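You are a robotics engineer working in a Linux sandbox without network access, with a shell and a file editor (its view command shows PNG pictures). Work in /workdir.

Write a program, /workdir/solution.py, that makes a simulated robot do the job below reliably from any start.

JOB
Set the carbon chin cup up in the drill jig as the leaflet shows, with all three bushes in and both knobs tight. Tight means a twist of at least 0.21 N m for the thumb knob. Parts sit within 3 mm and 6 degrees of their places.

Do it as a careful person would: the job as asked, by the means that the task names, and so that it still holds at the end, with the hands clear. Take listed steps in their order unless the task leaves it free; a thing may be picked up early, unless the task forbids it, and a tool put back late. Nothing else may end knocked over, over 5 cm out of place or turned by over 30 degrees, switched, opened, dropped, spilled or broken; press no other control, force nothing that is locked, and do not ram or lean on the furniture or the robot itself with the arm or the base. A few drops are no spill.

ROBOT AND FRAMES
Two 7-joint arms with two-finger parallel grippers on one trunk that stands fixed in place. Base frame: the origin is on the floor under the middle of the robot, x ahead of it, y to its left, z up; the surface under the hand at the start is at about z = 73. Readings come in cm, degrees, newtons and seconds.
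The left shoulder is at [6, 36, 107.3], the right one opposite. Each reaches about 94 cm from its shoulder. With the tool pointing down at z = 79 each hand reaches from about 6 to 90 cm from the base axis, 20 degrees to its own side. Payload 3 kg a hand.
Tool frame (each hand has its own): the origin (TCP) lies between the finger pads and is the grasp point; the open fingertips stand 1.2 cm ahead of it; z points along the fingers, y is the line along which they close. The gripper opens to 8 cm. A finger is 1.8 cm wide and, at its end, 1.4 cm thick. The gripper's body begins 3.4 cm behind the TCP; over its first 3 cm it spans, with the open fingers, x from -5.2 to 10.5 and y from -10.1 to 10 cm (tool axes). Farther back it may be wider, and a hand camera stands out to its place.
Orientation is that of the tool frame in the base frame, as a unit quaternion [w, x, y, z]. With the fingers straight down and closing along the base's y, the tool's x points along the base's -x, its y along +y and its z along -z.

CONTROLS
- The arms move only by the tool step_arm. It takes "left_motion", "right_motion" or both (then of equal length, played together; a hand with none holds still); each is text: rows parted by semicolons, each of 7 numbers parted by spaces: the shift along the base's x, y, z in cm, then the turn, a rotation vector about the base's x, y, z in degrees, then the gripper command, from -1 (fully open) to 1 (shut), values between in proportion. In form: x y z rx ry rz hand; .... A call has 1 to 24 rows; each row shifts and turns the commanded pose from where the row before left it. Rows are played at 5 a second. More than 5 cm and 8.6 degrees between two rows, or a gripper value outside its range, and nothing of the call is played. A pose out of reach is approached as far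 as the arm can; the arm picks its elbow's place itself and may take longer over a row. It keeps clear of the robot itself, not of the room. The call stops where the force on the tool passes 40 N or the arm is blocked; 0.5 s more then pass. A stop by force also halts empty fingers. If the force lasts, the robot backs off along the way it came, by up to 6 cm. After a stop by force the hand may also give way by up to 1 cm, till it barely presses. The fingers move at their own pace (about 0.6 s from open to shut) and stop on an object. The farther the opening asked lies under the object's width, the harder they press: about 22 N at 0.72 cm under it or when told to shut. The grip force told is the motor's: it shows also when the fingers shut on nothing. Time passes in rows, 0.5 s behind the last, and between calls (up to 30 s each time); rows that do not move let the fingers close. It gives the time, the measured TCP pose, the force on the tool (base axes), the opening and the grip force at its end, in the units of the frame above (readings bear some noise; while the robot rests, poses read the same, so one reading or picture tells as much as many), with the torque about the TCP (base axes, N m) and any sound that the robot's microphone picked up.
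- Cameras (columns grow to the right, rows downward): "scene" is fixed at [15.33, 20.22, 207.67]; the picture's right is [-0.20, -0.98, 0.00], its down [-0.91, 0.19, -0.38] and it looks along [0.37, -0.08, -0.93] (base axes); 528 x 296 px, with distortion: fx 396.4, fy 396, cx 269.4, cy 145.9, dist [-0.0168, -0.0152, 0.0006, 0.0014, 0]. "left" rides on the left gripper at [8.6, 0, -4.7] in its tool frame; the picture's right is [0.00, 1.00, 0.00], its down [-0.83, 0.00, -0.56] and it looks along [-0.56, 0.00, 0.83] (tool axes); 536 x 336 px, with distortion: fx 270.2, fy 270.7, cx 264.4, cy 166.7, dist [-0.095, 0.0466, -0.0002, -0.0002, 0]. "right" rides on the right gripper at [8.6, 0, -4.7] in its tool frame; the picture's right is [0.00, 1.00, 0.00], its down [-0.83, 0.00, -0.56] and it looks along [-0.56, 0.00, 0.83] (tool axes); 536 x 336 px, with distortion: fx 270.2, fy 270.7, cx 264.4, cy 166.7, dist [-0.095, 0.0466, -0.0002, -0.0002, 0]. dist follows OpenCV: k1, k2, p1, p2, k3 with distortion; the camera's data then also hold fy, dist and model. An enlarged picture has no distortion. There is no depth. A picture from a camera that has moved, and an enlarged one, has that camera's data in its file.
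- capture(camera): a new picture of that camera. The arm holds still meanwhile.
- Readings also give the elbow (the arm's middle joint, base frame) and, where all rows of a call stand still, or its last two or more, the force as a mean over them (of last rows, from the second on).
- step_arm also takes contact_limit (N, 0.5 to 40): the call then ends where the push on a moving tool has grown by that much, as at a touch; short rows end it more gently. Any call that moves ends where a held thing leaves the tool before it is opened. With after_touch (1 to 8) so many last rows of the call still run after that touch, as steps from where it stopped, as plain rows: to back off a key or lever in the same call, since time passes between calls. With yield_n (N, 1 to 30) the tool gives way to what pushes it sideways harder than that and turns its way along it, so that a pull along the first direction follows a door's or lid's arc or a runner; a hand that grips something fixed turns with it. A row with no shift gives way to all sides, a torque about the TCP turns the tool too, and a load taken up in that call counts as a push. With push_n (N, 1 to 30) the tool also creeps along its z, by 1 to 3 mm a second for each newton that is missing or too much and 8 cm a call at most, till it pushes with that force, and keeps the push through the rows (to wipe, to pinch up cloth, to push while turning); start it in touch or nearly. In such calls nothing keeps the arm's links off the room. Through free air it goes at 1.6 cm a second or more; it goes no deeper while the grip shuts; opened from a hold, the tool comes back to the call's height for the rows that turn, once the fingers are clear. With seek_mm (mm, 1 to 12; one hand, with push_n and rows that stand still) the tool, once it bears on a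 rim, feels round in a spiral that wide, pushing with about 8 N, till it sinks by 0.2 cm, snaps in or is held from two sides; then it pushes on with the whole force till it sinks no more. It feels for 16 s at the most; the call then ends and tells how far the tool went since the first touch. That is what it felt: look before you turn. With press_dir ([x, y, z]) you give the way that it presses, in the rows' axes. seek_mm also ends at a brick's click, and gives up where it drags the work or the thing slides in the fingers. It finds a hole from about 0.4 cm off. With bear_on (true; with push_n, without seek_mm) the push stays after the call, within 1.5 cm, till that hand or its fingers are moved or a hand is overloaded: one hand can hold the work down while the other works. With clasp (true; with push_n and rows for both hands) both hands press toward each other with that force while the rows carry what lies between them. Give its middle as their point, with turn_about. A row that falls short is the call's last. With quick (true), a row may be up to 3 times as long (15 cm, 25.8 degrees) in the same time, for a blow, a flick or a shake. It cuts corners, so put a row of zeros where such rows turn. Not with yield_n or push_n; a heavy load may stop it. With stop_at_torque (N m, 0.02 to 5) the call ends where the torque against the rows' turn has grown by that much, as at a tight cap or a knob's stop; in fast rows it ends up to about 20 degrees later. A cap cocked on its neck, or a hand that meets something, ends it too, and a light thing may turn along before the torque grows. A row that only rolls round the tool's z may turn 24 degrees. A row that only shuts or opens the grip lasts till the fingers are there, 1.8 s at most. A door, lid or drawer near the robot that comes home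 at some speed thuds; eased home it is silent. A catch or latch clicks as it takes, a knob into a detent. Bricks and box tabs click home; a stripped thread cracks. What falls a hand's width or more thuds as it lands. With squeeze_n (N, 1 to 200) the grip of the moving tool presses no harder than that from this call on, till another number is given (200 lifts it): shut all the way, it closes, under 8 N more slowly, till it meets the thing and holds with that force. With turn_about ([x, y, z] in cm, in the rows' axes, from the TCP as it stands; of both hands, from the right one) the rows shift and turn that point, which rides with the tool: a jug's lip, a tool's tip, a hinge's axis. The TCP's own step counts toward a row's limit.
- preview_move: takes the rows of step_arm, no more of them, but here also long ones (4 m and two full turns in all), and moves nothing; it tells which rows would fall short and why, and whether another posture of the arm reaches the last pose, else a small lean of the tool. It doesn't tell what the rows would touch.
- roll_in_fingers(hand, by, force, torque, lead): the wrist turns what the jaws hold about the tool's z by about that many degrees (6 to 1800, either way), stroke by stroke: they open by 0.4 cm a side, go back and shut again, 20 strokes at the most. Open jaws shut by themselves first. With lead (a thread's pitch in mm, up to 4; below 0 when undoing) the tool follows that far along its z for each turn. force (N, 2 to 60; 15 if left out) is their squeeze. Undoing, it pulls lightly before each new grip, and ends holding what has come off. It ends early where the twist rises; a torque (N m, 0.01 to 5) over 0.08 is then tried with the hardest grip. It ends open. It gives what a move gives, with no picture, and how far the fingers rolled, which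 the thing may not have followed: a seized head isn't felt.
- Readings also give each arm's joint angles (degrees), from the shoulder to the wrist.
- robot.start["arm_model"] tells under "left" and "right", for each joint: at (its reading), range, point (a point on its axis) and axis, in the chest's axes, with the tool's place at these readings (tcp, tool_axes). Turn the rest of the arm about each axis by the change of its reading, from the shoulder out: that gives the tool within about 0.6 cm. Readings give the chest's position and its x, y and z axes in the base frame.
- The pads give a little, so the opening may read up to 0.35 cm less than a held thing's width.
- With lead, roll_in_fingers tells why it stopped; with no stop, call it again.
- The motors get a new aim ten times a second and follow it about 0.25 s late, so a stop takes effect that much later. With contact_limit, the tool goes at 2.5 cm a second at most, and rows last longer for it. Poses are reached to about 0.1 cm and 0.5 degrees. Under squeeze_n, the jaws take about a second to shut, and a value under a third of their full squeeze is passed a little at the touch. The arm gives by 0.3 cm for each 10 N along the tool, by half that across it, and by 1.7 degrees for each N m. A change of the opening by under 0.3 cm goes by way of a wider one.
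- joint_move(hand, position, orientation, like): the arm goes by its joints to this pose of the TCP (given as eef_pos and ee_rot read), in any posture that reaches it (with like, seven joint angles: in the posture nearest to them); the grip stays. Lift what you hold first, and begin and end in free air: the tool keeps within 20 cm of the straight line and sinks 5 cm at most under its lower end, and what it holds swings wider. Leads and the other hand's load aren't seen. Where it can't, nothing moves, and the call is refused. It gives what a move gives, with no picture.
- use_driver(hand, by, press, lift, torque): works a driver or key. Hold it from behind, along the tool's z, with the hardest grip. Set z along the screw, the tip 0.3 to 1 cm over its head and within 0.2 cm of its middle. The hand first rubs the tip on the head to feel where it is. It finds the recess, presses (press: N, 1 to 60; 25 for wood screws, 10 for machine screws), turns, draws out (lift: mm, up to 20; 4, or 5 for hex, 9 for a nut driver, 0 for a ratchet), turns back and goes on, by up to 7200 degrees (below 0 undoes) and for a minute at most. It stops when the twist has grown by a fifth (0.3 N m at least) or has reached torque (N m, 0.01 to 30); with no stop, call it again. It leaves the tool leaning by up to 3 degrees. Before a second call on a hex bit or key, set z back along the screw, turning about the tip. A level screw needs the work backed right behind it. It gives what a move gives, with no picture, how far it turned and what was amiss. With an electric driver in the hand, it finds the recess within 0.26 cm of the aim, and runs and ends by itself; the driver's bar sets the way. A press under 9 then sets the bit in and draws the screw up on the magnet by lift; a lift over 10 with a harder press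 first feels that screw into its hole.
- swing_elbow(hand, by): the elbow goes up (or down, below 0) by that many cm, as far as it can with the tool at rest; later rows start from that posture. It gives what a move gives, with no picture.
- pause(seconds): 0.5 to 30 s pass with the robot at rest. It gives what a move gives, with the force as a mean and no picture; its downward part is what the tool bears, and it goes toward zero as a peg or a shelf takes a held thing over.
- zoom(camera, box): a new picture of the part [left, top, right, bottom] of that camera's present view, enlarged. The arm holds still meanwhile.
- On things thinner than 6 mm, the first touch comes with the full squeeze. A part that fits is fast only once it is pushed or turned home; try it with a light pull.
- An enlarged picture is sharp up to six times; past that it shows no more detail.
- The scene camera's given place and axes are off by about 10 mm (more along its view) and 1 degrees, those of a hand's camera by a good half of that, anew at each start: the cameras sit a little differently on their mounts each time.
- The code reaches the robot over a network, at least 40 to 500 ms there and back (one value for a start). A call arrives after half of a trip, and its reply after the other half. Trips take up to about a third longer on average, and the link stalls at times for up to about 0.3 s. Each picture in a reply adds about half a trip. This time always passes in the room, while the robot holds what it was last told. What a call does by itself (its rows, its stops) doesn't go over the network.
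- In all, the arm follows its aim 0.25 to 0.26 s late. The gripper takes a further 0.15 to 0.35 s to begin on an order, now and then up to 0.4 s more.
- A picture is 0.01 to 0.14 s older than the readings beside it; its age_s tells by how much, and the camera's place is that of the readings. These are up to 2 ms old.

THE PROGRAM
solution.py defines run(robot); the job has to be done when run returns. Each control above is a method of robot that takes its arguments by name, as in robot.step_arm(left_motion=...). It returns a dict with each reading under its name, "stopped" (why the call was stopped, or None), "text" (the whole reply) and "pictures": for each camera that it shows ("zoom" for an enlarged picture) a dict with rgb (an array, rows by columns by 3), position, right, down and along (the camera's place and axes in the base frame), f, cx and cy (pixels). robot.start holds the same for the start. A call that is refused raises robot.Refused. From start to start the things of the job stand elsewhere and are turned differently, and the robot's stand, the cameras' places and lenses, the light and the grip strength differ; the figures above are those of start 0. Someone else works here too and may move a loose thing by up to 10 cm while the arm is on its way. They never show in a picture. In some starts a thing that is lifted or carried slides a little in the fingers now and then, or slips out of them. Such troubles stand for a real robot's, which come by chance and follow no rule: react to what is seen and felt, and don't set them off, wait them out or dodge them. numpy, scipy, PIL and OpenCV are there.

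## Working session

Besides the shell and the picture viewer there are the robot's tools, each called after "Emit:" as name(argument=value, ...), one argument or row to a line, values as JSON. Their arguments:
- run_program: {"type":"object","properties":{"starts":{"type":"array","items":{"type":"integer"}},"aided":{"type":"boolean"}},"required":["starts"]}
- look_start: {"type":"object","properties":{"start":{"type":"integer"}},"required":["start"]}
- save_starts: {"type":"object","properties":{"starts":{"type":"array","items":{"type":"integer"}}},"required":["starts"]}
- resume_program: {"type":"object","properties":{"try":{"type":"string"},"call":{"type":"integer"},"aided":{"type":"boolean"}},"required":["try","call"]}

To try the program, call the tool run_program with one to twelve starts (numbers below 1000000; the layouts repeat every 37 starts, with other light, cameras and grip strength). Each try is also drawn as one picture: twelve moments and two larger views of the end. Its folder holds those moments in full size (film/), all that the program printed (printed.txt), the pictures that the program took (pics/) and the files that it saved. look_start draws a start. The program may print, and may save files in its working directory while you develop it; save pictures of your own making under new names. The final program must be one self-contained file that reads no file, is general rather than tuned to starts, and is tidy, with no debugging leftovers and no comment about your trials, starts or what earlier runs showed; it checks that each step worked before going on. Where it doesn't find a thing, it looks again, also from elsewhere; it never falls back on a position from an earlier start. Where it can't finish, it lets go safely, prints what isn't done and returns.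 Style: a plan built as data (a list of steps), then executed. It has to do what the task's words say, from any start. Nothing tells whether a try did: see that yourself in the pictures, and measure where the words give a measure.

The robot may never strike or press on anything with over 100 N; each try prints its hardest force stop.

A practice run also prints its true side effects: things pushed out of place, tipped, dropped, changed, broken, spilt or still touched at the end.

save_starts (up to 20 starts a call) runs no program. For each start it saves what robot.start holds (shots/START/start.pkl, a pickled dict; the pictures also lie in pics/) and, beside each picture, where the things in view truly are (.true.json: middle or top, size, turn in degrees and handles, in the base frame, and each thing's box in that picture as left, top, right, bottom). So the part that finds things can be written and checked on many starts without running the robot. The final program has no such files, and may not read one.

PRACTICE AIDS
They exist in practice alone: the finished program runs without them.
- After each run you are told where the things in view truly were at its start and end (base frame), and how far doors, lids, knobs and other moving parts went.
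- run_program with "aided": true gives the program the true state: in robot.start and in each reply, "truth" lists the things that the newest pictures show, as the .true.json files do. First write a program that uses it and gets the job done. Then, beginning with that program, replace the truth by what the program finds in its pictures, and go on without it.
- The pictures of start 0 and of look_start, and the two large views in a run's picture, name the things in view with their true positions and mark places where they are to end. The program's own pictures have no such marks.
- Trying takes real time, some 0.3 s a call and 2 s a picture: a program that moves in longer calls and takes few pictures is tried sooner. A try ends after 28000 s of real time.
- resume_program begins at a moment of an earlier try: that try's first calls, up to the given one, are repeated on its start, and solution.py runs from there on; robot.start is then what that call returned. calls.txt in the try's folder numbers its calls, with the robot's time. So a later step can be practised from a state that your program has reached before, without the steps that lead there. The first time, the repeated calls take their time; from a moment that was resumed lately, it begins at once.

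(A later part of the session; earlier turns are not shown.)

```bash
cd /workdir; cat src/50_arms.py
```

```text
# ---------------------------------------------------------------------------
# The arms: reach, clearance and motion
# ---------------------------------------------------------------------------

class Setback(Exception):
    """Something did not work, and the step is to be tried again."""


class Slip(Setback):
    """A part has left the fingers."""


class Obstacles:
    """What the gripper has to keep clear of."""

    def __init__(self, bench, but=None):
        self.jig = bench.jig
        edge = along_loops([rectangle(*BOARD.size[:2] / 2, 0.1, 0, *BOARD.middle[:2])], 0.4)[0]
        self.cloud = np.vstack([apply(bench.jig, edge)] + [apply(pose, solid.skin) for solid, pose in bench.bodies(but)])

    def room_gap(self, tools, boxes):
        """How far some boxes of the tool frame are from the board, the table and the wall, at each tool pose."""
        corners = np.vstack([box(*sides) for sides in boxes])
        local = invert(self.jig) @ tools
        x, y, z = (local[..., k, :3] @ corners.T + local[..., k, 3:] for k in range(3))
        off_board = (np.abs(x - BOARD.middle[0]) > BOARD.size[0] / 2) | (np.abs(y - BOARD.middle[1]) > BOARD.size[1] / 2)
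        return np.minimum(z - TABLE_TOP * off_board, WALL_X - x).min(-1)

    def clearance(self, tool, boxes, limit=3.0):
        """The least gap, up to a limit, round some boxes of the tool frame."""
        local, gap = (tool[:3, :3].T @ (self.cloud - tool[:3, 3]).T).astype(np.float32), limit
        low, high = boxes[:, :, :1].astype(np.float32), boxes[:, :, 1:].astype(np.float32)
        local = local[:, ((local > low.min(0) - limit) & (local < high.max(0) + limit)).all(0)]
        if local.size:
            beyond = np.maximum(np.maximum(low - local, local - high), 0)
            gap = np.sqrt(np.square(beyond).sum(1).min())
        return min(gap, limit, self.room_gap(tool, boxes))


def gripper_boxes(opening):
    return np.array(finger_boxes(opening) + BODY, float)


def lean_and_yaw(tool):
    """A tool's orientation as a yaw while pointing down, and then a lean."""
    lean = swing(-Z, tool[:3, 2])
    return lean, bearing((turn(-lean) @ tool @ DOWN)[:3, 0])


def tool_at(point, yaw=0.0, lean=np.zeros(3)):
    return shift(point) @ turn(lean) @ turn(yaw * Z) @ DOWN


def aimed(point, distance, yaw, tilt):
    """The tool pose at which its camera looks at a point along a yaw, tilted up from straight down."""
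    tool = turn(yaw * Z) @ turn((LENS_TILT - tilt) * Y) @ DOWN
    return placed(tool, apply(LENS, distance * Z), point)


def raised(pose, height):
    return shift(height * Z) @ pose


def backed_off(tool, distance):
    """The tool pose, drawn upward in the plane between the fingers."""
    return shift(distance * unit(Z - tool[:3, 1] * tool[2, 1])) @ tool


class Hand:
    """One arm with its gripper.

    aim is the pose that it was last told, and load the part that it holds, with its pose in the tool frame.
    """

    def __init__(self, rig, side):
        self.rig, self.side, self.sign = rig, side, 1 if side == "left" else -1
        self.shoulder = np.array([6, 36 * self.sign, 107.3])
        self.aim, self.asked_opening, self.load = self.pose, 8.0, None

    def read(self, name):
        return np.array(self.rig.readings[f"{self.side}_{name}"], float)

    @property
    def pose(self):
        pose = shift(self.read("eef_pos"))
        pose[:3, :3] = Rotation.from_quat(np.roll(self.read("ee_rot"), -1)).as_matrix()
        return pose

    @property
    def opening(self):
        return float(self.read("gripper_width"))

    def posture(self, tool):
        """The arm at tool poses, elbow up: the wrist's span from the shoulder, its twist, its bend and its roll."""
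        x, y, z, point = (tool[..., :3, k] for k in range(4))
        flange = point - 20.7 * z - self.shoulder
        forearm = unit(unit(flange * (1, 1, 0)) - 0.7 * Z)
        for _ in range(2):
            wrist = flange - 8.8 * unit(forearm - z * dot(forearm, z)[..., None])
            span, side = length(wrist), unit(np.cross(Z, wrist))
            dip = np.arccos(np.clip((span ** 2 + 39.3 ** 2 - 32.7 ** 2) / (2 * 39.3 * span), -1, 1))[..., None] + 0.21
            forearm = np.cos(dip) * unit(wrist) + np.sin(dip) * np.cross(side, unit(wrist))
        roll = self.sign * np.degrees(np.arctan2(-dot(y, forearm), -dot(x, forearm)))
        return span, angle(np.cross(forearm, z), side), angle(forearm, z), (roll + 225) % 360 - 225

    def strain(self, tool):
        """How awkward tool poses are for the arm; infinite where they are out of reach."""
        span, twist, bend, roll = self.posture(tool)
        strain = (np.maximum(span - 64, 0) / 3 + np.maximum(32 - span, 0) / 4 + (twist / 70) ** 2
                  + np.maximum(30 - bend, 0) / 10 + ((roll + 45) / 130) ** 4)
        return np.where((24 < span) & (span < 70) & (twist < 100) & (bend > 15) & (-190 < roll) & (roll < 100),
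                        strain, np.inf)

    def line(self, start, goal, step, degrees=8.0, roll=None):
        """Poses from start to goal. The wrist, at some roll, turns the way round that its range allows."""
        (lean, yaw), (end_lean, end_yaw) = lean_and_yaw(start), lean_and_yaw(goal)
        swept = (end_yaw - yaw + 180) % 360 - 180
        if roll is not None:
            swung = bearing(goal[:3, 3] - self.shoulder) - bearing(start[:3, 3] - self.shoulder)
            swept += 360 * round((self.sign * (self.posture(goal)[3] - roll) + swung - swept) / 360)
        way = goal[:3, 3] - start[:3, 3]
        count = int(max(length(way) / step, (abs(swept) + length(end_lean - lean)) / degrees)) + 1
        return [tool_at(start[:3, 3] + way * t, yaw + swept * t, lean + (end_lean - lean) * t)
                for t in np.arange(1, count + 1) / count]

    def rows(self, poses):
        steps = [np.append(end[:3, 3] - start[:3, 3], turn_of(end @ invert(start)))
                 for start, end in zip([self.aim] + poses, poses)]
        rows = [" ".join(f"{value:.4f}" for value in (*step, 1 - self.asked_opening / 4)) for step in steps]
        return {f"{self.side}_motion": ";".join(rows[:24])}

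    def reaches(self, *goals):
        """Whether the arm can go through these poses, one after the other."""
        poses, roll = [self.aim], self.read("joint angles")[6]
        for goal in goals:
            poses += self.line(poses[-1], goal, 40, 80, roll)
            roll = self.posture(goal)[3]
        return "fall short" not in self.rig.robot.preview_move(**self.rows(poses[1:]))["text"]

    def is_at(self, pose, distance, degrees):
        change = change_of(invert(pose) @ self.pose)
        return length(change[:3]) < distance and length(change[3:]) < degrees

    def play(self, poses, **options):
        """Move through the poses, a row each; returns whether a contact or a block ended that."""
        for first in range(0, len(poses), 24):
            reply, aim = self.rig.call("step_arm", **self.rows(poses[first:]), **options), poses[first:][:24][-1]
            followed = self.is_at(aim, 0.5, 3) and not reply["stopped"] and "push_n" not in options
            self.aim = nudged(aim, 0.25 * change_of(invert(aim) @ self.pose)) if followed else self.pose
            if self.load and self.opening < self.load.kind.width - 0.6:
                raise Slip(f"the {self.load.kind.name} left the fingers")
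            if reply["stopped"]:
                return True
        return False

    def set_opening(self, opening):
        self.asked_opening = min(opening, 8.0)
        self.play([self.aim])

    def feel_to(self, goal, force, step=0.2):
        """Go slowly to a pose; returns whether a touch ended that."""
        return self.play(self.line(self.aim, goal, step, 2), contact_limit=force)

    def rise(self, height, step):
        self.play(self.line(self.aim, raised(self.aim, height), step))

    def travel(self, goal):
        """Go to a pose: up, across and down, on the lowest way that is well clear."""
        boxes, start = gripper_boxes(max(self.opening, self.asked_opening)), self.aim
        if self.load:
            corners = apply(self.load.pose, self.load.kind.shape.corners)
            boxes = np.vstack([boxes, [np.transpose([corners.min(0), corners.max(0)])]])
        obstacles = Obstacles(self.rig.bench) if self.rig.bench else None
        step, roll, top = 3.0 if self.load else 4.8, self.read("joint angles")[6], max(start[2, 3], goal[2, 3])
        for lift, back in [(0, 0), (2, 0), (4, 0), (7, 0), (10, 0), (4, 10), (10, 10), (15, 0), (15, 15), (22, 15)]:
            first, last = (raised(pose, top + lift - pose[2, 3]) for pose in (start, goal))
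            across = self.line(first, last, step / (1 + back / 15), 8.0, roll)
            across = [shift(-back * np.sin(np.pi * (k + 1) / len(across)) * X) @ pose for k, pose in enumerate(across)]
            if obstacles is None or all(obstacles.clearance(pose, boxes, 2) > 1.4 for pose in [first] + across):
                break
        else:
            raise Setback(f"no clear way for the {self.side} hand")
        legs = [self.line(start, first, 2.5), across, self.line(last, goal, 2.5)]
        if self.play([pose for leg in legs if len(leg) > 1 or leg is across for pose in leg + leg[-1:]] + [goal]):
            raise Setback(f"the {self.side} arm was stopped on its way")
        if self.is_at(goal, 3, 10) and not self.is_at(goal, 0.4, 2):
            self.feel_to(goal, 6, 0.5)
        if not self.is_at(goal, 1, 4):
            raise Setback(f"the {self.side} arm fell short")

    def park(self):
        """Go aside, and unwind the shoulder if it has wound up."""
        home = tool_at([54, self.rig.bench.jig[1, 3] + 44 * self.sign, 100])
        if length(self.pose[:3, 3] - home[:3, 3]) > 2:
            self.travel(home)
        joints = self.read("joint angles")
        if abs(joints[2]) > 35 or abs(joints[4]) > 60:
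            like = [joints[0] + joints[2], 0, 0, *joints[3:] * (1, 0, 1, 1)]
            try:
                self.rig.call("joint_move", hand=self.side, position=list(self.read("eef_pos")),
                              orientation=list(self.read("ee_rot")), like=like)
                self.aim = self.pose
            except self.rig.robot.Refused:
                pass

    def photo(self, point=None, radius=0.0):
        """A view of all that the camera sees, or enlarged round a ball."""
        frame = [0, 0, *PICTURE]
        if point is not None:
            local = apply(invert(self.pose @ LENS), point)
            half = np.clip(1.7 * FOCAL * (radius + 1.2) / max(local[2], 1), 45, PICTURE[0] / 2) * PICTURE / PICTURE[0]
            centre = np.clip(PICTURE / 2 + FOCAL * local[:2] / max(local[2], 1), half, PICTURE - half)
            frame = [*(centre - half), *(centre + half)]
        reply = self.rig.call("zoom", camera=self.side, box=[round(float(edge), 1) for edge in frame])
        blockers = [(solid, hand.pose) for hand in self.rig.hands for solid in gripper_solids(round(hand.opening, 1))]
        return View(reply["pictures"]["zoom"], self.side, self.rig.mounts, blockers)


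class Rig:
    """The robot with its latest readings, its cameras' mounts and the bench as last seen."""

    def __init__(self, robot):
        self.robot, self.readings, self.bench = robot, dict(robot.start), None
        self.hands = [Hand(self, "left"), Hand(self, "right")]
        self.mounts = {hand.side: np.eye(4) for hand in self.hands}

    def call(self, control, **arguments):
        reply = getattr(self.robot, control)(**arguments)
        self.readings.update(reply)
        return reply

    def other(self, hand):
        return self.hands[hand is self.hands[0]]
```

```bash
cd /workdir; cat src/40_bench.py src/60_planning.py
```

```text
# ---------------------------------------------------------------------------
# What stands on the bench, and how it is found in pictures
# ---------------------------------------------------------------------------

LIKELY, SURE = 0.36, 0.48


@dataclass(eq=False)
class Part:
    """A part, with the share of its outline that the pictures bore out."""
    kind: Kind
    pose: np.ndarray
    score: float
    seated: bool = False

    @property
    def middle(self):
        return apply(self.pose, self.kind.shape.middle)

    def miss(self, target):
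        """How far the part lies from a target pose, in cm and in degrees."""
        off = angle(self.pose[:3, 2], target[:3, 2])
        if self.kind.shape.long:
            off = max(off, 90 - abs(90 - angle(self.pose[:3, 0], target[:3, 0])))
        return length(self.middle - apply(target, self.kind.shape.middle)), off


def stances(kind):
    """Ways in which a part may lie, in groups from the likeliest on."""
    if kind.shape.long:
        return [[turn(yaw * Z) for yaw in np.linspace(0, 180, int(2.8 * kind.shape.radius), endpoint=False)]]
    if kind is PIN:
        return [[np.eye(4)], [turn(yaw * Z) @ turn(90 * Y) for yaw in range(0, 180, 15)]]
    return [[np.eye(4)], [turn(180 * Y)],
            [turn(yaw * Z) @ turn(tilt * Y) for tilt, step in ((90, 24), (45, 45)) for yaw in range(0, 360, step)]]


def resting(shape, stance, point):
    """The pose at which a shape in some stance rests on a level surface, with its middle over a point of it."""
    pose = placed(stance, shape.middle, point)
    return shift((point[2] - apply(pose, shape.corners)[:, 2].min()) * Z) @ pose


def colour_share(kind, pose, views, others):
    """The share of the part's last solid that shows its colour."""
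    *rest, last = kind.shape.solids
    points = apply(pose, 0.7 * last.corners[::3] + 0.3 * last.middle)
    others = others + [(solid, pose) for solid in rest]
    values = []
    for view in views:
        uv = view.project(points[view.sees(points, others)])
        if len(uv):
            values.extend(kind.colour(sample(view.rgb, uv)) > 0.25)
    return np.mean(values) if values else 1.0


def cue_peaks(cue, grid, views, masks):
    """The strengths and points at which the views agree on a cue, on a level grid."""
    total, weights = 0, 0.3
    for view, mask in zip(views, masks):
        uv = view.project(grid).astype(np.float32)
        seen = cv2.erode(cv2.remap(mask, uv, None, cv2.INTER_NEAREST), np.ones((7, 7), np.uint8))
        if seen.any():
            flat = cv2.remap(view.rgb, uv, None, cv2.INTER_LINEAR, borderMode=cv2.BORDER_REPLICATE)
            weight = (seen * (30 / length(grid - view.eye)) ** 3).astype(np.float32)[..., None]
            total, weights = total + weight * cue.feature(flat), weights + weight
    strength = np.zeros(grid.shape[:2]) if np.isscalar(total) else cue.strength(total / weights)
    peaks = (strength > 0.1) & (strength == ndimage.maximum_filter(strength, 9))
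    return strength[peaks], grid[peaks]


def level_grid(xs, ys, z):
    y, x = np.mgrid[ys[0]:ys[1]:CELL, xs[0]:xs[1]:CELL]
    return np.dstack([x, y, np.full_like(x, z)])


def find_base(view):
    """The jig's rough pose, if the view shows its blue base."""
    cue = Blob(blueness, 5, TABLE_HEIGHT - TABLE_TOP + BASE_TOP)
    strengths, points = cue_peaks(cue, level_grid((25, 100), (-60, 60), cue.height), [view], [view.uncovered()])
    fits = []
    for point in points[np.argsort(-strengths)[:4]]:
        poses = [shift(point - BASE_TOP * Z) @ turn(yaw * Z) for yaw in range(0, 180, 6)]
        _, pose = best_sweeps(BASE, poses, [view], lattice(X, Y, 8, 0.6), 0.6)[0]
        pose, score = fit(BASE, pose, [view], 0.9, trust=(2, 2, 2, 1, 1, 5))
        if np.median(blueness(sample(view.rgb, view.project(apply(pose, oval(5, 3, BASE_TOP)))))) > 0.25:
            fits.append((score, shift(pose[:3, 3]) @ turn(bearing(pose[:3, 0]) % 180 * Z)))
    score, pose = max(fits, key=lambda pair: pair[0], default=(0, None))
    return pose if score > SURE else None


class Bench:
    """The jig, the leaflet and the loose and seated parts, as last seen."""

    def __init__(self, jig):
        self.jig, self.leaflet, self.parts, self.false_alarms = jig, [], [], []

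    def seats(self, kind):
        return [self.jig @ shift(place) for place in kind.seats]

    def bodies(self, but=None):
        """(solid, pose) for all that stands on the board and the table, but for one part."""
        return [(solid, self.jig) for solid in BASE.solids + RACKS] + self.leaflet + [
            (solid, part.pose) for part in self.parts if part is not but for solid in part.kind.shape.solids]

    def bodies_near(self, point, distance, but=None):
        return [(solid, pose) for solid, pose in self.bodies(but)
                if length(apply(pose, solid.middle) - point) < solid.radius + distance]

    def ledges(self):
        """(solid, pose) for the plates on which a part may rest."""
        return [(solid, self.jig) for solid in (TABLE, BOARD, BASE.solids[0], *RACKS)] + [
            (part.kind.shape.solids[0], part.pose) for part in self.parts
            if part.seated and part.kind in (FORM, TEMPLATE)]

    def floor(self, points):
        """The height of the highest ledge under or round each point."""
        heights = np.full(len(points), self.jig[2, 3] + TABLE_TOP)
        for solid, pose in self.ledges()[1:]:
            local = apply(invert(pose), points) - solid.middle
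            over = (np.abs(local[:, :2]) < solid.size[:2] / 2).all(1) & ((local[:, 2] > -2) | (solid is BOARD))
            heights[over] = np.maximum(heights[over], apply(pose, solid.middle)[2] + solid.size[2] / 2)
        return heights

    def propped(self, shape, pose):
        """The pose of a long part, tilted as it would lie with some of its underside on the board's edge."""
        points = apply(pose, shape.skin[shape.skin[:, 2] < 0.01])
        heights = np.clip(self.floor(points) - pose[2, 3], 0, -TABLE_TOP)
        if np.ptp(heights) < 0.5:
            return pose
        props = np.column_stack([(points - pose[:3, 3])[:, :2], heights])
        planes = ConvexHull(np.vstack([props, -Z])).equations
        planes = planes[planes[:, 2] > 0.5]
        plane = planes[np.argmax(planes[:, 3] / planes[:, 2])]
        return placed(turn(swing(Z, plane[:3])) @ pose, np.zeros(3), pose[:3, 3] - plane[3] / plane[2] * Z)

    def loose(self, kind):
        return [part for part in self.parts if part.kind is kind and not part.seated]

    def missing(self, kind):
        return len(kind.seats) - sum(part.kind is kind for part in self.parts)

    def find_leaflet(self, views):
        """Note where the leaflet stands, if the views show it."""
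        poses = [self.jig @ shift(x, y, TABLE_TOP) @ turn(yaw * Z)
                 for x in (-10, 0, 10, 20) for y in (-20, -26) for yaw in range(-24, 25, 4)]
        swept = best_sweeps(LEAFLET, poses, views, lattice(X, Y, 6, 0.6), 0.6)
        pose, score = max((fit(LEAFLET, pose, views, 1.2, trust=(2, 2, 0.3, 1, 0.3, 5)) for _, pose in swept[:4]),
                          key=lambda pair: pair[1])
        if score > LIKELY:
            self.leaflet = [(LEAFLET.solids[0], pose)]

    def seeds(self, kind, views):
        """Points of the ledges with a cue of the kind over them that nothing known explains, the likeliest first."""
        masks, ranked = [view.uncovered(self.leaflet) for view in views], []
        for cue in kind.cues:
            peaks = []
            for ledge, pose in self.ledges():
                low, high = ledge.corners.min(0), ledge.corners.max(0)
                grid = level_grid(*np.transpose([low - 4, high + 4])[:2], high[2] + cue.height)
                strengths, points = cue_peaks(cue, apply(pose, grid), views, masks)
                feet = points - cue.height * Z
                keep = ledge.distance(apply(invert(pose), feet)) < 1
                keep &= np.min([self.floor(feet + offset) for offset in circle(1, 0, sides=4)], 0) < feet[:, 2] + 0.3
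                for solid, where in self.bodies():
                    keep &= solid.distance(apply(invert(where), points)) > 0.35
                peaks += zip(strengths[keep], feet[keep])
            ranked += enumerate(foot for _, foot in sorted(peaks, key=lambda peak: -peak[0]))
        return [foot for _, foot in sorted(ranked, key=lambda pair: pair[0])]

    def seeds_under(self, point):
        return [np.append(point[:2], level) for level in np.unique(self.floor(point + circle(1.5, 0, sides=8)))
                if level < point[2]]

    def best_views(self, kind, pose, views, but=None):
        """Up to three of the views that show a part at this pose most fully and finely."""
        points = apply(pose, kind.shape.corners[::5])
        others = self.bodies_near(points.mean(0), kind.shape.radius + 8, but)
        worth = [np.mean(view.sees(points, others)) ** 2 * view.scale(points.mean(0)) for view in views]
        return [views[k] for k in np.argsort(worth)[::-1][:3] if worth[k] > 0.2 * max(worth)]

    def guesses(self, kind, seed, group, views):
        """(score, pose) for each of a group of stances, where it suits the views best near a seed."""
        shape, grain = kind.shape, 0.17 + 0.02 * kind.shape.radius
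        poses = [resting(shape, stance, seed) for stance in group]
        poses = [self.propped(shape, pose) for pose in poses] if shape.long else poses
        return best_sweeps(shape, poses, self.best_views(kind, poses[0], views), lattice(X, Y, 1.3, grain), grain)

    def judge(self, kind, pose, views, but=None):
        """The part that fits the views best from this pose on. It tilts only where that fits clearly better."""
        shape, reach = kind.shape, 0.3 + 0.03 * kind.shape.radius
        others = self.bodies_near(apply(pose, shape.middle), shape.radius + 10, but)
        if not views:
            return Part(kind, pose, 0.0)
        pose, score = fit(shape, pose, views, reach, others, trust=(0.5, 0.5, 0.1, 0.4, 0.4, 12))
        tilted, tilted_score = fit(shape, pose, views, reach, others)
        if tilted_score > score + 0.03:
            pose, score = tilted, tilted_score
        if kind is PIN and pose[2, 2] < -0.5:
            pose = pose @ END_OVER_END
        skin = apply(pose, shape.skin[::3])
        gaps = np.min([skin[:, 2] - self.floor(skin)] + [
            solid.distance(apply(invert(where), skin)) for solid, where in others], 0)
        plausible = gaps.min() < 0.7 and np.mean(gaps < -0.7) < 0.05 and gaps.max() > 0.4
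        plausible |= any(Part(kind, pose, score).miss(seat)[0] < 1.5 for seat in self.seats(kind))
        return Part(kind, pose, plausible * score * min(1.0, colour_share(kind, pose, views, others) / 0.7))

    def search(self, kind, seeds, views, poses=()):
        """The parts of a kind that the views show near some seeds or poses, the surest first."""
        groups, poses = stances(kind), list(poses)
        for group in groups:
            guesses = [guess for seed in seeds[:kind.tries // (1 if group is groups[0] else 3)]
                       for guess in self.guesses(kind, seed, group, views)[:2]]
            guesses.sort(key=lambda guess: -guess[0])
            poses += [pose for rough, pose in guesses[:2 + 3 * self.missing(kind)] if rough > 0.2]
        found = [self.judge(kind, pose, self.best_views(kind, pose, views)) for pose in poses]
        found.sort(key=lambda part: -part.score)
        return [part for k, part in enumerate(found) if part.score > LIKELY and all(
            length(part.middle - other.middle) > kind.width for other in found[:k])]

    def find(self, kind, views):
        """Add the missing parts of a kind that the views show. Places of false alarms come last."""
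        if self.missing(kind):
            found = self.search(kind, self.seeds(kind, views), views)
            found.sort(key=lambda part: sum(length(part.middle - place) < 1.5 for place in self.false_alarms))
            self.parts += found[:self.missing(kind)]


# ---------------------------------------------------------------------------
# Planning grips, and set-downs where one grip will not do
# ---------------------------------------------------------------------------

PLAY, LEAST_GAP = 1.2, 0.14


@dataclass
class Move:
    """One carry: the hand's tool poses at the pick and at the place, and the part's pose there."""
    cost: float
    hand: Hand
    pick: np.ndarray
    place: np.ndarray
    target: np.ndarray


@cache
def grips(kind):
    """The costs of the ways to hold a part, and the tool poses in its frame. The fingers close along its y."""
    body, found = np.array(BODY), []
    for lean in range(-35, 36, 5) if kind.shape.long else range(-180, 180, 5):
        for ahead, cost in ((0.3, 0), (0.55, 0.15), (0.8, 0.5), (1.0, 1.8)):
            for aside in (0, -0.45, 0.45) if not kind.shape.long and abs(lean) > 25 else (0,):
                tool = shift(kind.grip_height * Z) @ turn(lean * Y) @ DOWN @ shift(aside, 0, -ahead)
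                local = apply(invert(tool), kind.shape.skin[::2])
                if (np.abs(local[:, None] - body.mean(2)) - np.ptp(body, axis=2) / 2).max(2).min() > 0.4:
                    found.append((cost + 1.5 * abs(aside), tool))
    return [np.array(column) for column in zip(*found)]


def alike(kind, pose):
    """(cost, pose) for the frames that may stand for a part's pose when it is gripped."""
    shape, spins = kind.shape, kind.shape.spins
    if not shape.long and abs(pose[2, 2]) < 0.94:
        pose, spins = pose @ turn(bearing(-pose[2, :2]) * Z), ROUND
    frames = [(0, pose)]
    if kind is PIN and abs(pose[2, 2]) < 0.5:
        frames.append((0, pose @ END_OVER_END))
    if shape.long and abs(pose[2, 1]) > 0.1:
        levelled = pose @ turn(-np.degrees(np.arcsin(pose[2, 1])) / 2 * X)
        frames.append((0.5, placed(levelled, kind.grip_height * Z, apply(pose, kind.grip_height * Z))))
    return [(cost, frame @ turn(360 * k / spins * Z)) for cost, frame in frames for k in range(spins)]


class Site:
    """A part's pose, with the tool poses that hold it there by grip and frame, and their costs for each hand."""

    def __init__(self, rig, kind, pose, obstacles):
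        self.kind, self.pose, self.obstacles, self.boxes = kind, pose, obstacles, gripper_boxes(kind.width + PLAY)
        frame_costs, frames = (np.array(column) for column in zip(*alike(kind, pose)))
        self.tools = frames @ grips(kind)[1][:, None]
        lean = angle(self.tools[..., :3, 2], -Z)
        usable = (lean < 72) & (np.abs(self.tools[..., 2, 1]) < 0.36)
        usable[usable] = obstacles.room_gap(self.tools[usable], self.boxes) > LEAST_GAP
        self.costs = np.full((len(rig.hands), *lean.shape), np.inf)
        self.costs[:, usable] = [hand.strain(self.tools[usable]) for hand in rig.hands]
        self.costs += frame_costs + lean / 50 + (lean / 40) ** 2
        self.checked = set()

    def check(self, grip, frame):
        """Add the cost of tight room round a tool pose and on the way to it; returns whether it was known."""
        if (grip, frame) in self.checked:
            return True
        gap = 0.8
        for up in (0, 1.5, 3, 6):
            if gap > LEAST_GAP:
                gap = self.obstacles.clearance(backed_off(self.tools[grip, frame], up), self.boxes, gap)
        self.costs[:, grip, frame] += 0.25 / gap - 0.3 if gap > LEAST_GAP else np.inf
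        self.checked.add((grip, frame))
        return False


def carries(rig, start, end):
    """Moves from one site to another, the cheapest first and no two with the same hand and frames."""
    extra = [np.zeros((len(rig.hands), 1, site.costs.shape[2])) for site in (start, end)]
    grip_costs = grips(start.kind)[0]
    totals = grip_costs + start.costs.min(2) + end.costs.min(2)
    for _ in range(2500):
        hand, grip = np.unravel_index(np.argmin(totals), totals.shape)
        if totals[hand, grip] == np.inf:
            return
        first, last = (np.argmin(site.costs[hand, grip] + more[hand, 0]) for site, more in zip((start, end), extra))
        rows = [grip]
        if start.check(grip, first) and end.check(grip, last):
            yield Move(totals[hand, grip], rig.hands[hand], start.tools[grip, first], end.tools[grip, last], end.pose)
            extra[0][hand, 0, first] += 0.7
            extra[1][hand, 0, last] += 0.7
            rows = slice(None)
        totals[:, rows] = grip_costs[rows] + sum((site.costs[:, rows] + more).min(2) for site, more in zip((start, end), extra))


def free_sites(rig, kind, obstacles, stances, most):
    """Sites on the board with room round them, a few cm apart, that are nearest to the farther shoulder."""
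    bench, shape, ranked = rig.bench, kind.shape, []
    for x in range(-33, 34, 3):
        for y in range(-14, 13, 2):
            point = apply(bench.jig, np.array([x, y, 0]))
            cloud = obstacles.cloud[length(obstacles.cloud - point) < shape.radius + 6]
            for stance in stances if bench.floor(point[None])[0] < point[2] + 0.5 else ():
                pose = resting(shape, bench.jig @ stance, point)
                room = length(np.maximum(np.abs(apply(invert(pose), cloud) - shape.middle) - shape.size / 2, 0))
                if room.min(initial=4) > 1.2:
                    ranked.append((max(length(point - hand.shoulder) for hand in rig.hands) / 6 - room.min(initial=4), pose))
    chosen = []
    for _, pose in sorted(ranked, key=lambda pair: pair[0]):
        if len(chosen) < most and all(length(pose[:3, 3] - other[:3, 3]) > 5 for other in chosen):
            chosen.append(pose)
    return [Site(rig, kind, pose, obstacles) for pose in chosen]


def next_moves(rig, part, target):
    """Moves that bring a part to its target, or else to a place on the board from which it gets there more easily."""
    kind, obstacles = part.kind, Obstacles(rig.bench, part)
    start, end = Site(rig, kind, part.pose, obstacles), Site(rig, kind, target, obstacles)

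    def routes(site, *onward):
        """A list with the first move of the cheapest route by way of a site, at the cost of all of it."""
        for move in islice(carries(rig, start, site), 1):
            rest = [after.cost + 1.5 for other in onward for after in islice(carries(rig, site, other), 1)]
            return [replace(move, cost=move.cost + min(rest, default=0))] if rest or not onward else []
        return []

    def cheapest_first(moves):
        return sorted(moves, key=lambda move: move.cost)

    direct = list(islice(carries(rig, start, end), 5))
    yield from [move for move in direct if move.cost < 5]
    upright = free_sites(rig, kind, obstacles, [turn(yaw * Z) for yaw in range(0, 180, 30 if kind.shape.long else 180)], 8)
    yield from cheapest_first([move for move in direct if move.cost >= 5] + [
        move for site in upright for move in routes(site, end)])
    for tilt in () if kind.shape.long else (90, 105, 120):
        lying = [(Site(rig, kind, resting(kind.shape, turn(yaw * Z) @ turn(tilt * Y), site.pose[:3, 3]), obstacles), site)
                 for site in upright[:2] for yaw in range(0, 360, 45)]
        yield from cheapest_first(move for site, foot in lying
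                                  for move in (routes(site) if part.pose[2, 2] < -0.7 else routes(site, foot, end)))


def viewpoints(rig, hand, shape, pose, distance, tilts, blockers=(), but=None):
    """(cost, yaw, tool pose) from which a hand's camera sees a shape, the cheapest first."""
    middle, points = apply(pose, shape.middle), apply(pose, shape.skin[::len(shape.skin) // 20])
    bodies = rig.bench.bodies_near(middle, distance, but) + list(blockers)
    obstacles, boxes, found = Obstacles(rig.bench), gripper_boxes(8), []
    for tilt in tilts:
        for yaw in range(-180, 180, 15):
            tool = aimed(middle, distance, yaw, tilt)
            cost = hand.strain(tool) + abs(tilt - tilts[0]) / 30
            if cost < np.inf and obstacles.clearance(tool, boxes) > 2.5:
                hidden = 1 - np.mean(in_sight(apply(tool, LENS[:3, 3]), points, bodies))
                found.append((cost + 6 * hidden, yaw, tool))
    return sorted(found, key=lambda viewpoint: viewpoint[0])
```

```bash
cd /workdir; cat src/20_kit.py; sed -n 1,200p src/10_geometry.py
```

```text
# ---------------------------------------------------------------------------
# The kit. The jig's frame lies under the middle of its base, on the kit board,
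# with x along the base to the robot's left and y toward the robot.
# ---------------------------------------------------------------------------

TABLE_HEIGHT = 73.0
TABLE_TOP, BASE_TOP, SHOULDER_TOP, TEMPLATE_TOP, STUD_TOP = -1.0, 2.1, 7.0, 8.2, 9.5
PIN_X, POST_X, BUSH_X, WALL_X = 6.4, 9.8, 2.7, 60.0


def lathe(*profile, x=0.0):
    return Solid(*[circle(radius, z, x) for radius, z in profile])


def plate(half_x, half_y, corner, low, high, x=0.0, y=0.0):
    return Solid(*[rectangle(half_x, half_y, corner, z, x, y) for z in (low, high)])


def dome(*profile):
    return Solid(*[oval(half_x, half_y, z) for half_x, half_y, z in profile])


def holes(radius, z, *places):
    return [circle(radius, z, x) for x in places]


def bush(bore):
    return Shape([lathe((0.56, 0), (0.68, 0.1), (0.68, 1.21)),
                  lathe((0.97, 1.21), (1.02, 1.35), (1.02, 2.32), (0.97, 2.42), (0.92, 2.5))],
                 [circle(0.97, 2.42), circle(bore + 0.11, 2.5), circle(0.97, 1.21), circle(bore, 0)], ROUND)


TABLE = plate(57, 28, 0.1, TABLE_TOP - 1, TABLE_TOP, y=-8.5)
BOARD = plate(38, 16, 0.1, TABLE_TOP, 0, y=-1.5)
RACKS = [plate(1.9, 4.9, 0.3, 0, 1.4, 19, 6.5), plate(8, 2, 0.3, 0, 1.4, -25, 8.5)]
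BASE = Shape([plate(12, 5, 0.4, 0, BASE_TOP)]
             + [lathe((0.9, BASE_TOP), (0.9, SHOULDER_TOP), x=x) for x in (-POST_X, POST_X)]
             + [lathe((0.4, SHOULDER_TOP), (0.4, STUD_TOP - 0.1), (0.3, STUD_TOP), x=x) for x in (-POST_X, POST_X)],
             [rectangle(12, 5, 0.4, BASE_TOP)] + holes(0.9, SHOULDER_TOP, -POST_X, POST_X)
             + holes(0.66, BASE_TOP, -PIN_X, PIN_X))
LEAFLET = Shape([Solid(box((-21, 21), (0, -0.3), (0,)), box((-21, 21), (-18.5, -18.8), (26.5,)))])


@dataclass(frozen=True, eq=False)
class Kind:
    """A kind of part.

    colour is high on its last solid, and its cues give it away from above.
    It is gripped across its width at the grip height. seats are the places
    of its underside in the jig, and depth is how far the fit guides it there.
    """
    name: str
    shape: Shape
    colour: object
    cues: tuple
    tries: int
    width: float
    grip_height: float
    seats: tuple
    depth: float


FORM_RIMS = [rectangle(7.8, 2.7, 0.8, 1.6)] + holes(0.64, 1.6, -PIN_X, PIN_X)
TEMPLATE_RIMS = [rectangle(11.4, 1.9, 0.4, 1.2)] + holes(0.74, 1.2, -BUSH_X, 0, BUSH_X) + holes(0.48, 1.2, -POST_X, POST_X)

PIN = Kind(
    "dowel pin",
    Shape([lathe((0.44, 0), (0.6, 0.14), (0.6, 3.46), (0.44, 3.6))],
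          holes(0.6, 0.14, 0) + holes(0.6, 3.46, 0) + holes(0.44, 0, 0) + holes(0.44, 3.6, 0), ROUND),
    greyness, (Blob(darkness, 0.6, 1.0), Blob(lightness, 0.4, 3.5), Rims([rectangle(1.8, 0.65, 0.2, 0.6)])),
    tries=45, width=1.2, grip_height=2.9, seats=((PIN_X, 0, 0.7), (-PIN_X, 0, 0.7)), depth=1.4)
FORM = Kind(
    "green form",
    Shape([plate(7.8, 2.7, 0.8, 0, 1.6),
           dome((4.0, 2.25, 1.6), (3.95, 2.23, 3.05), (3.25, 1.83, 3.7), (1.9, 1.1, 4.12), (0.5, 0.3, 4.3))],
          FORM_RIMS),
    yellowness, (Rims(FORM_RIMS),),
    tries=6, width=5.4, grip_height=1.2, seats=((0, 0, BASE_TOP),), depth=2.2)
CUP = Kind(
    "chin cup",
    Shape([dome((4.55, 2.5, 0), (4.46, 2.5, 1.4), (4.15, 2.3, 2.0), (3.75, 1.85, 2.4), (2.45, 1.35, 2.75),
                (0.7, 0.4, 3.0))]),
    greyness, (Rims([oval(4.7, 2.7, 1.0)]),),
    tries=20, width=5.0, grip_height=1.1, seats=((0, 0, BASE_TOP + 1.6),), depth=2.7)
TEMPLATE = Kind(
    "drill template", Shape([plate(11.4, 1.9, 0.4, 0, 1.2)], TEMPLATE_RIMS), greyness, (Rims(TEMPLATE_RIMS[1:]),),
    tries=6, width=3.8, grip_height=0.7, seats=((0, 0, SHOULDER_TOP),), depth=2.5)
RED_BUSH = Kind(
    "red bush", bush(0.19), redness, (Blob(redness, 0.9, 1.4),),
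    tries=12, width=1.95, grip_height=1.9, seats=((BUSH_X, 0, SHOULDER_TOP), (-BUSH_X, 0, SHOULDER_TOP)), depth=1.2)
YELLOW_BUSH = Kind(
    "yellow bush", bush(0.3), yellowness, (Blob(yellowness, 0.9, 1.4),),
    tries=12, width=1.95, grip_height=1.9, seats=((0, 0, SHOULDER_TOP),), depth=1.2)
KNOB = Kind(
    "thumb knob",
    Shape([lathe((0.9, 0), (0.9, 0.81)),
           Solid(circle(1.56, 0.81), circle(1.76, 0.86, sides=10), circle(1.76, 2.02, sides=10), circle(1.52, 2.2))],
          [circle(1.52, 2.2), circle(0.43, 2.2), circle(0.45, 0), circle(0.87, 0)], 10),
    greyness, (Blob(darkness, 1.3, 1.5),),
    tries=15, width=3.2, grip_height=1.55, seats=((POST_X, 0, 8.9), (-POST_X, 0, 8.9)), depth=0.6)
END_OVER_END = shift(0, 0, PIN.shape.size[2]) @ turn(180 * Y)
KINDS = (FORM, RED_BUSH, YELLOW_BUSH, KNOB, TEMPLATE, CUP, PIN)


# ---------------------------------------------------------------------------
# The gripper, in its tool frame
# ---------------------------------------------------------------------------

DOWN = np.diag([-1.0, 1.0, -1.0, 1.0])
PICTURE, FOCAL, LENS_TILT = np.array([536, 336]), 265, 34.25
LENS = shift(8.6, 0, -4.7) @ turn(-LENS_TILT * Y) @ turn(90 * Z)
BODY = [((-2.1, 2.1), (-10.1, 10.1), (-10, -3.4)),
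        ((-5.3, -2), (-1.7, 1.7), (-8.5, -4.4)),
        ((7.3, 9.4), (-1.8, 1.8), (-8.7, -4.7)),
        ((9.4, 10.6), (-1.8, 1.8), (-8.7, -5.7)),
        ((2, 9), (-1.2, 1.2), (-11, -6.5)),
        ((-4.8, 4.8), (-4.8, 4.8), (-17, -10)),
        ((-7, 7), (-7, 7), (-30, -17))]


def finger_boxes(opening):
    half = opening / 2
    return [((-across, across), sorted((side * half, side * (half + thick))), along)
            for side in (-1, 1)
            for across, thick, along in ((0.92, 1.45, (-0.6, 1.2)), (1.05, 2.0, (-2, -0.6)), (1.05, 2.7, (-3.4, -2)))]


@cache
def gripper_solids(opening):
    return [Solid(box(*sides)) for sides in finger_boxes(opening) + BODY[:2]]


from dataclasses import dataclass, replace
from functools import cache, cached_property
from itertools import islice

import cv2
import numpy as np
from scipy import ndimage
from scipy.spatial import ConvexHull
from scipy.spatial.transform import Rotation

# ---------------------------------------------------------------------------
# Geometry. Lengths are in cm, angles in degrees, poses are 4 x 4 matrices.
# ---------------------------------------------------------------------------

X, Y, Z = np.eye(3)
ROUND = 24


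def dot(first, second):
    return np.einsum("...k,...k->...", first, second)


def length(vector):
    return np.sqrt(dot(vector, vector))


def unit(vector):
    return vector / np.maximum(length(vector), 1e-9)[..., None]


def shift(*offset):
    pose = np.eye(4)
    pose[:3, 3] = np.ravel(offset)
    return pose


def turn(vector):
    """The pose of a rotation vector."""
    pose = np.eye(4)
    pose[:3, :3] = cv2.Rodrigues(np.radians(np.asarray(vector, float)))[0]
    return pose


def turn_of(pose):
    return Rotation.from_matrix(pose[:3, :3]).as_rotvec(degrees=True)


def angle(first, second):
    return np.degrees(np.arccos(np.clip(dot(unit(first), unit(second)), -1, 1)))


def swing(start, end):
    """The shortest rotation vector that takes one direction to another."""
    axis = np.cross(start, end)
    if length(axis) < 1e-6:
        axis = np.cross(start, X if abs(start[0]) < 0.9 else Y)
    return unit(axis) * angle(start, end)


def bearing(vector):
    return np.degrees(np.arctan2(vector[1], vector[0]))


def invert(pose):
    inverse = np.eye(4)
    inverse[:3, :3] = pose[:3, :3].T
    inverse[:3, 3] = -pose[:3, 3] @ pose[:3, :3]
    return inverse


def apply(pose, points):
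    return points @ pose[:3, :3].T + pose[:3, 3]


def placed(pose, local, point):
    """The pose, shifted so that its local point lies at the given point."""
    return shift(point - apply(pose, local)) @ pose


def nudged(pose, change):
    """The pose after a shift and a turn in its own axes."""
    return pose @ shift(change[:3]) @ turn(change[3:])


def change_of(pose):
    return np.append(pose[:3, 3], turn_of(pose))


def lattice(first, second, reach, step):
    """Offsets a step apart, within a reach, in the plane of two directions."""
    steps = np.mgrid[-int(reach / step):int(reach / step) + 1, -int(reach / step):int(reach / step) + 1]
    offsets = step * steps.reshape(2, -1).T @ np.array([first, second])
    return offsets[length(offsets) <= reach + step / 2]


def oval(half_x, half_y, z, x=0.0, sides=32):
    arc = np.linspace(0, 2 * np.pi, sides, endpoint=False)
    return np.stack([x + half_x * np.cos(arc), half_y * np.sin(arc), np.full(sides, z)], 1)


def circle(radius, z, x=0.0, sides=20):
    return oval(radius, radius, z, x, sides)


def rectangle(half_x, half_y, corner, z, x=0.0, y=0.0):
    quarters = [(1, 1), (-1, 1), (-1, -1), (1, -1)]
    return np.array([[x + sx * (half_x - corner) + corner * np.cos(arc),
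                      y + sy * (half_y - corner) + corner * np.sin(arc), z]
                     for k, (sx, sy) in enumerate(quarters)
                     for arc in (k + np.linspace(0, 1, 4)) * np.pi / 2])


def box(xs, ys, zs):
    return np.array([[x, y, z] for x in xs for y in ys for z in zs], float)


def along_loops(loops, spacing):
    """Evenly spaced points along closed loops, and the loops' directions there."""
    starts = np.vstack(loops)
    sides = np.vstack([part for loop in loops for part in (loop[1:], loop[:1])]) - starts
    lengths = length(sides) + 1e-9
    ends = np.cumsum(lengths)
    along = np.arange(spacing / 2, ends[-1], spacing)
    side = np.searchsorted(ends, along)
    ahead = sides[side] / lengths[side, None]
    return starts[side] + ahead * (lengths[side] - ends[side] + along)[:, None], ahead


class Body:
    """The bounds of a set of corners."""

    def __init__(self, corners):
        self.corners = corners
        self.size = np.ptp(corners, axis=0)
        self.middle = corners.min(0) + self.size / 2
        self.radius = length(corners - self.middle).max()


class Solid(Body):
    """A convex body round some sets of points."""

    def __init__(self, *point_sets):
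        super().__init__(np.vstack(point_sets))
        self.hull = ConvexHull(self.corners)
        planes = np.unique(self.hull.equations.round(4), axis=0).astype(np.float32)
        self.normals, self.offsets = planes[:, :3], planes[:, 3:]

    def beyond_faces(self, points):
        return self.normals @ points.reshape(-1, 3).T.astype(np.float32) + self.offsets

    def distance(self, points):
        """How far the points lie outside at the least; negative inside."""
        return self.beyond_faces(points).max(0)

    def hides(self, points, eye):
        """Which of the points the body hides from the eye."""
        start, end = self.beyond_faces(points) + 0.015, self.beyond_faces(eye)
        meets = start / (start - end + 1e-9)
        entry = (meets * (start > 0)).max(0)
        leave = np.where((start <= 0) & (end > 0), meets, 1).min(0)
        return (entry < leave) & ~((start > 0) & (end > 0)).any(0)

    @cached_property
    def skin(self):
        """Points all over the surface."""
        points, step = [self.corners], max(0.4, self.radius / 25)
        for a, b, c in self.corners[self.hull.simplices]:
            count = int(length(np.array([b - a, c - b, a - c])).max() / step * 1.5) + 2
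            u, v = np.meshgrid(*[np.linspace(0, 1, count)] * 2)
            inside = u + v <= 1.0001
            points.append(a + np.outer(u[inside], b - a) + np.outer(v[inside], c - a))
        points = np.vstack(points)
        return points[np.unique(np.round(points / step), axis=0, return_index=True)[1]]


class Shape(Body):
    """Convex solids with the rims that show on them.

    z is up from the underside, and the shape looks the same after each of so many spins round it.
    """

    def __init__(self, solids, rims=(), spins=2):
        super().__init__(np.vstack([solid.corners for solid in solids]))
        self.solids, self.rims, self.spins = solids, list(rims), spins
        self.long, self.round = spins == 2, spins == ROUND

    @cached_property
    def skin(self):
        return np.vstack([solid.skin for solid in self.solids])
```

```bash
cd /workdir; cat dev/lg.sh; cut -c1-260 runs/014_start6/log.txt | tail -50
```

```text
#!/bin/bash
# lg.sh dir from to : compact log
awk -v a=$2 -v b=$3 '{t=substr($0,2,7)+0; if (t>=a && t<=b) print}' /workdir/runs/$1/log.txt | sed -E "s/ M=\[[^]]*\]//; s/\{'(left|right)_motion': /{/; s/step_arm //; s/ +/ /g; s/'//g" | grep -v "zoom {" | cut -c1-${4:-210}cut: runs/014_start6/log.txt: No such file or directory
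```

```bash
cd /workdir; ls -R runs/014_start6 | head -30; ls runs/014_start1; cat runs/014_start6/printed.txt | tail -30; cat dev/e8.py
```

```text
runs/014_start6:
calls.txt
film
film.png
pics
printed.txt
solution.py

runs/014_start6/film:
00_0s.png
01_8s.png
02_15s.png
03_15s.png
04_22s.png
05_29s.png
06_36s.png
07_43s.png
08_49s.png
09_49s.png
10_54s.png
11_58s.png

runs/014_start6/pics:
000_left.json
000_left.png
000_right.json
000_right.png
000_scene.json
000_scene.png
002_zoom.json
calls.txt
film
film.png
pics
printed.txt
solution.py
Traceback (most recent call last):
  File "solution.py", line 1619, in run
    PLAN[4].take(rig); PLAN[8].take(rig)
    ~~~~~~~~~~~~^^^^^
  File "solution.py", line 1571, in take
    self.action(rig, self.kind, rig.bench.seats(self.kind)[self.seat])
    ~~~~~~~~~~~^^^^^^^^^^^^^^^^^^^^^^^^^^^^^^^^^^^^^^^^^^^^^^^^^^^^^^^
  File "solution.py", line 1518, in seat
    part = loose_part(rig, kind, target)
  File "solution.py", line 1502, in loose_part
    survey(rig, crosswise)
    ~~~~~~^^^^^^^^^^^^^^^^
  File "solution.py", line 1304, in survey
    views += visit(hand, tool)
             ~~~~~^^^^^^^^^^^^
  File "solution.py", line 1267, in visit
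    hand.travel(tool)
    ~~~~~~~~~~~^^^^^^
  File "solution.py", line 1047, in travel
    raise Setback(f"the {self.side} arm fell short")
<run_path>.Setback: the right arm fell short


def run(robot):
    rig = Rig(robot); get_bearings(rig)
    PLAN[4].take(rig); PLAN[8].take(rig)
    kind, target, bench = KNOB, rig.bench.seats(KNOB)[0], rig.bench
    knob = min((part for part in bench.parts if part.kind is kind and part.seated), key=lambda part: part.miss(target)[0])
    grip = np.append(target[:2, 3], knob.pose[2, 3] + kind.grip_height + 0.55)
    yaws = [bearing(knob.pose[:3, 0]) + 36 * k for k in range(10)]
    hand, tool = min(((hand, tool_at(grip, yaw)) for hand in rig.hands for yaw in yaws),
                     key=lambda pair: pair[0].strain(pair[1]) + abs(pair[0].posture(pair[1])[3] + 45) / 90)
    rig.other(hand).park()
    hand.travel(raised(tool, 4))
    hand.set_opening(kind.width + PLAY)
    hand.feel_to(tool, TOUCH, 0.3)
    o = rig.other(hand).side
    def show(tag, r):
        print(tag, " | ".join(l for l in r["text"].split("\n") if not l.startswith((o, "chest", "truth")) and "elbow" not in l and "ee_rot" not in l)[:700], "STOPPED=", r["stopped"],
              [(t["centre"], t["yaw"]) for t in r.get("truth", []) if t["name"] == "thumb knob" and t["centre"][2] > 80])
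    for k in range(5):
        r = rig.call("roll_in_fingers", hand=hand.side, by=1440, lead=1.25, torque=0.3); show("roll", r)
        if r["stopped"]: break
    hand.aim = hand.pose
    show("zoom", rig.call("capture", camera=hand.side))
    hand.set_opening(0)
    print(hand.opening, hand.read("grasp_force"), hand.read("moment"), hand.read("joint angles"))
    for k in range(8):
        r = rig.call("step_arm", **{hand.side + "_motion": "0 0 0 0 0 -0.5 1;0 0 0 0 0 0 1;0 0 0 0 0 0 1"})
        print(k, "yaw %.1f" % lean_and_yaw(hand.pose)[1], hand.opening, hand.read("moment"), hand.read("contact_force"))
    show("zoom", rig.call("capture", camera=hand.side))
```

```bash
cd /workdir; cut -c1-330 runs/014_start6/calls.txt | tail -14; ls runs/014_start6/pics | tail -5
```

```text
26 35.8 s preview_move
27 39.6 s step_arm
28 39.7 s zoom
29 39.8 s preview_move
30 43.2 s step_arm
31 43.2 s zoom
32 43.3 s preview_move
33 46.5 s step_arm
34 46.6 s zoom
35 48.8 s preview_move
36 54.0 s step_arm
37 54.1 s zoom
38 55.1 s preview_move
39 58.3 s step_arm
037_zoom.png
040_zoom.json
040_zoom.png
045_zoom.json
045_zoom.png
```

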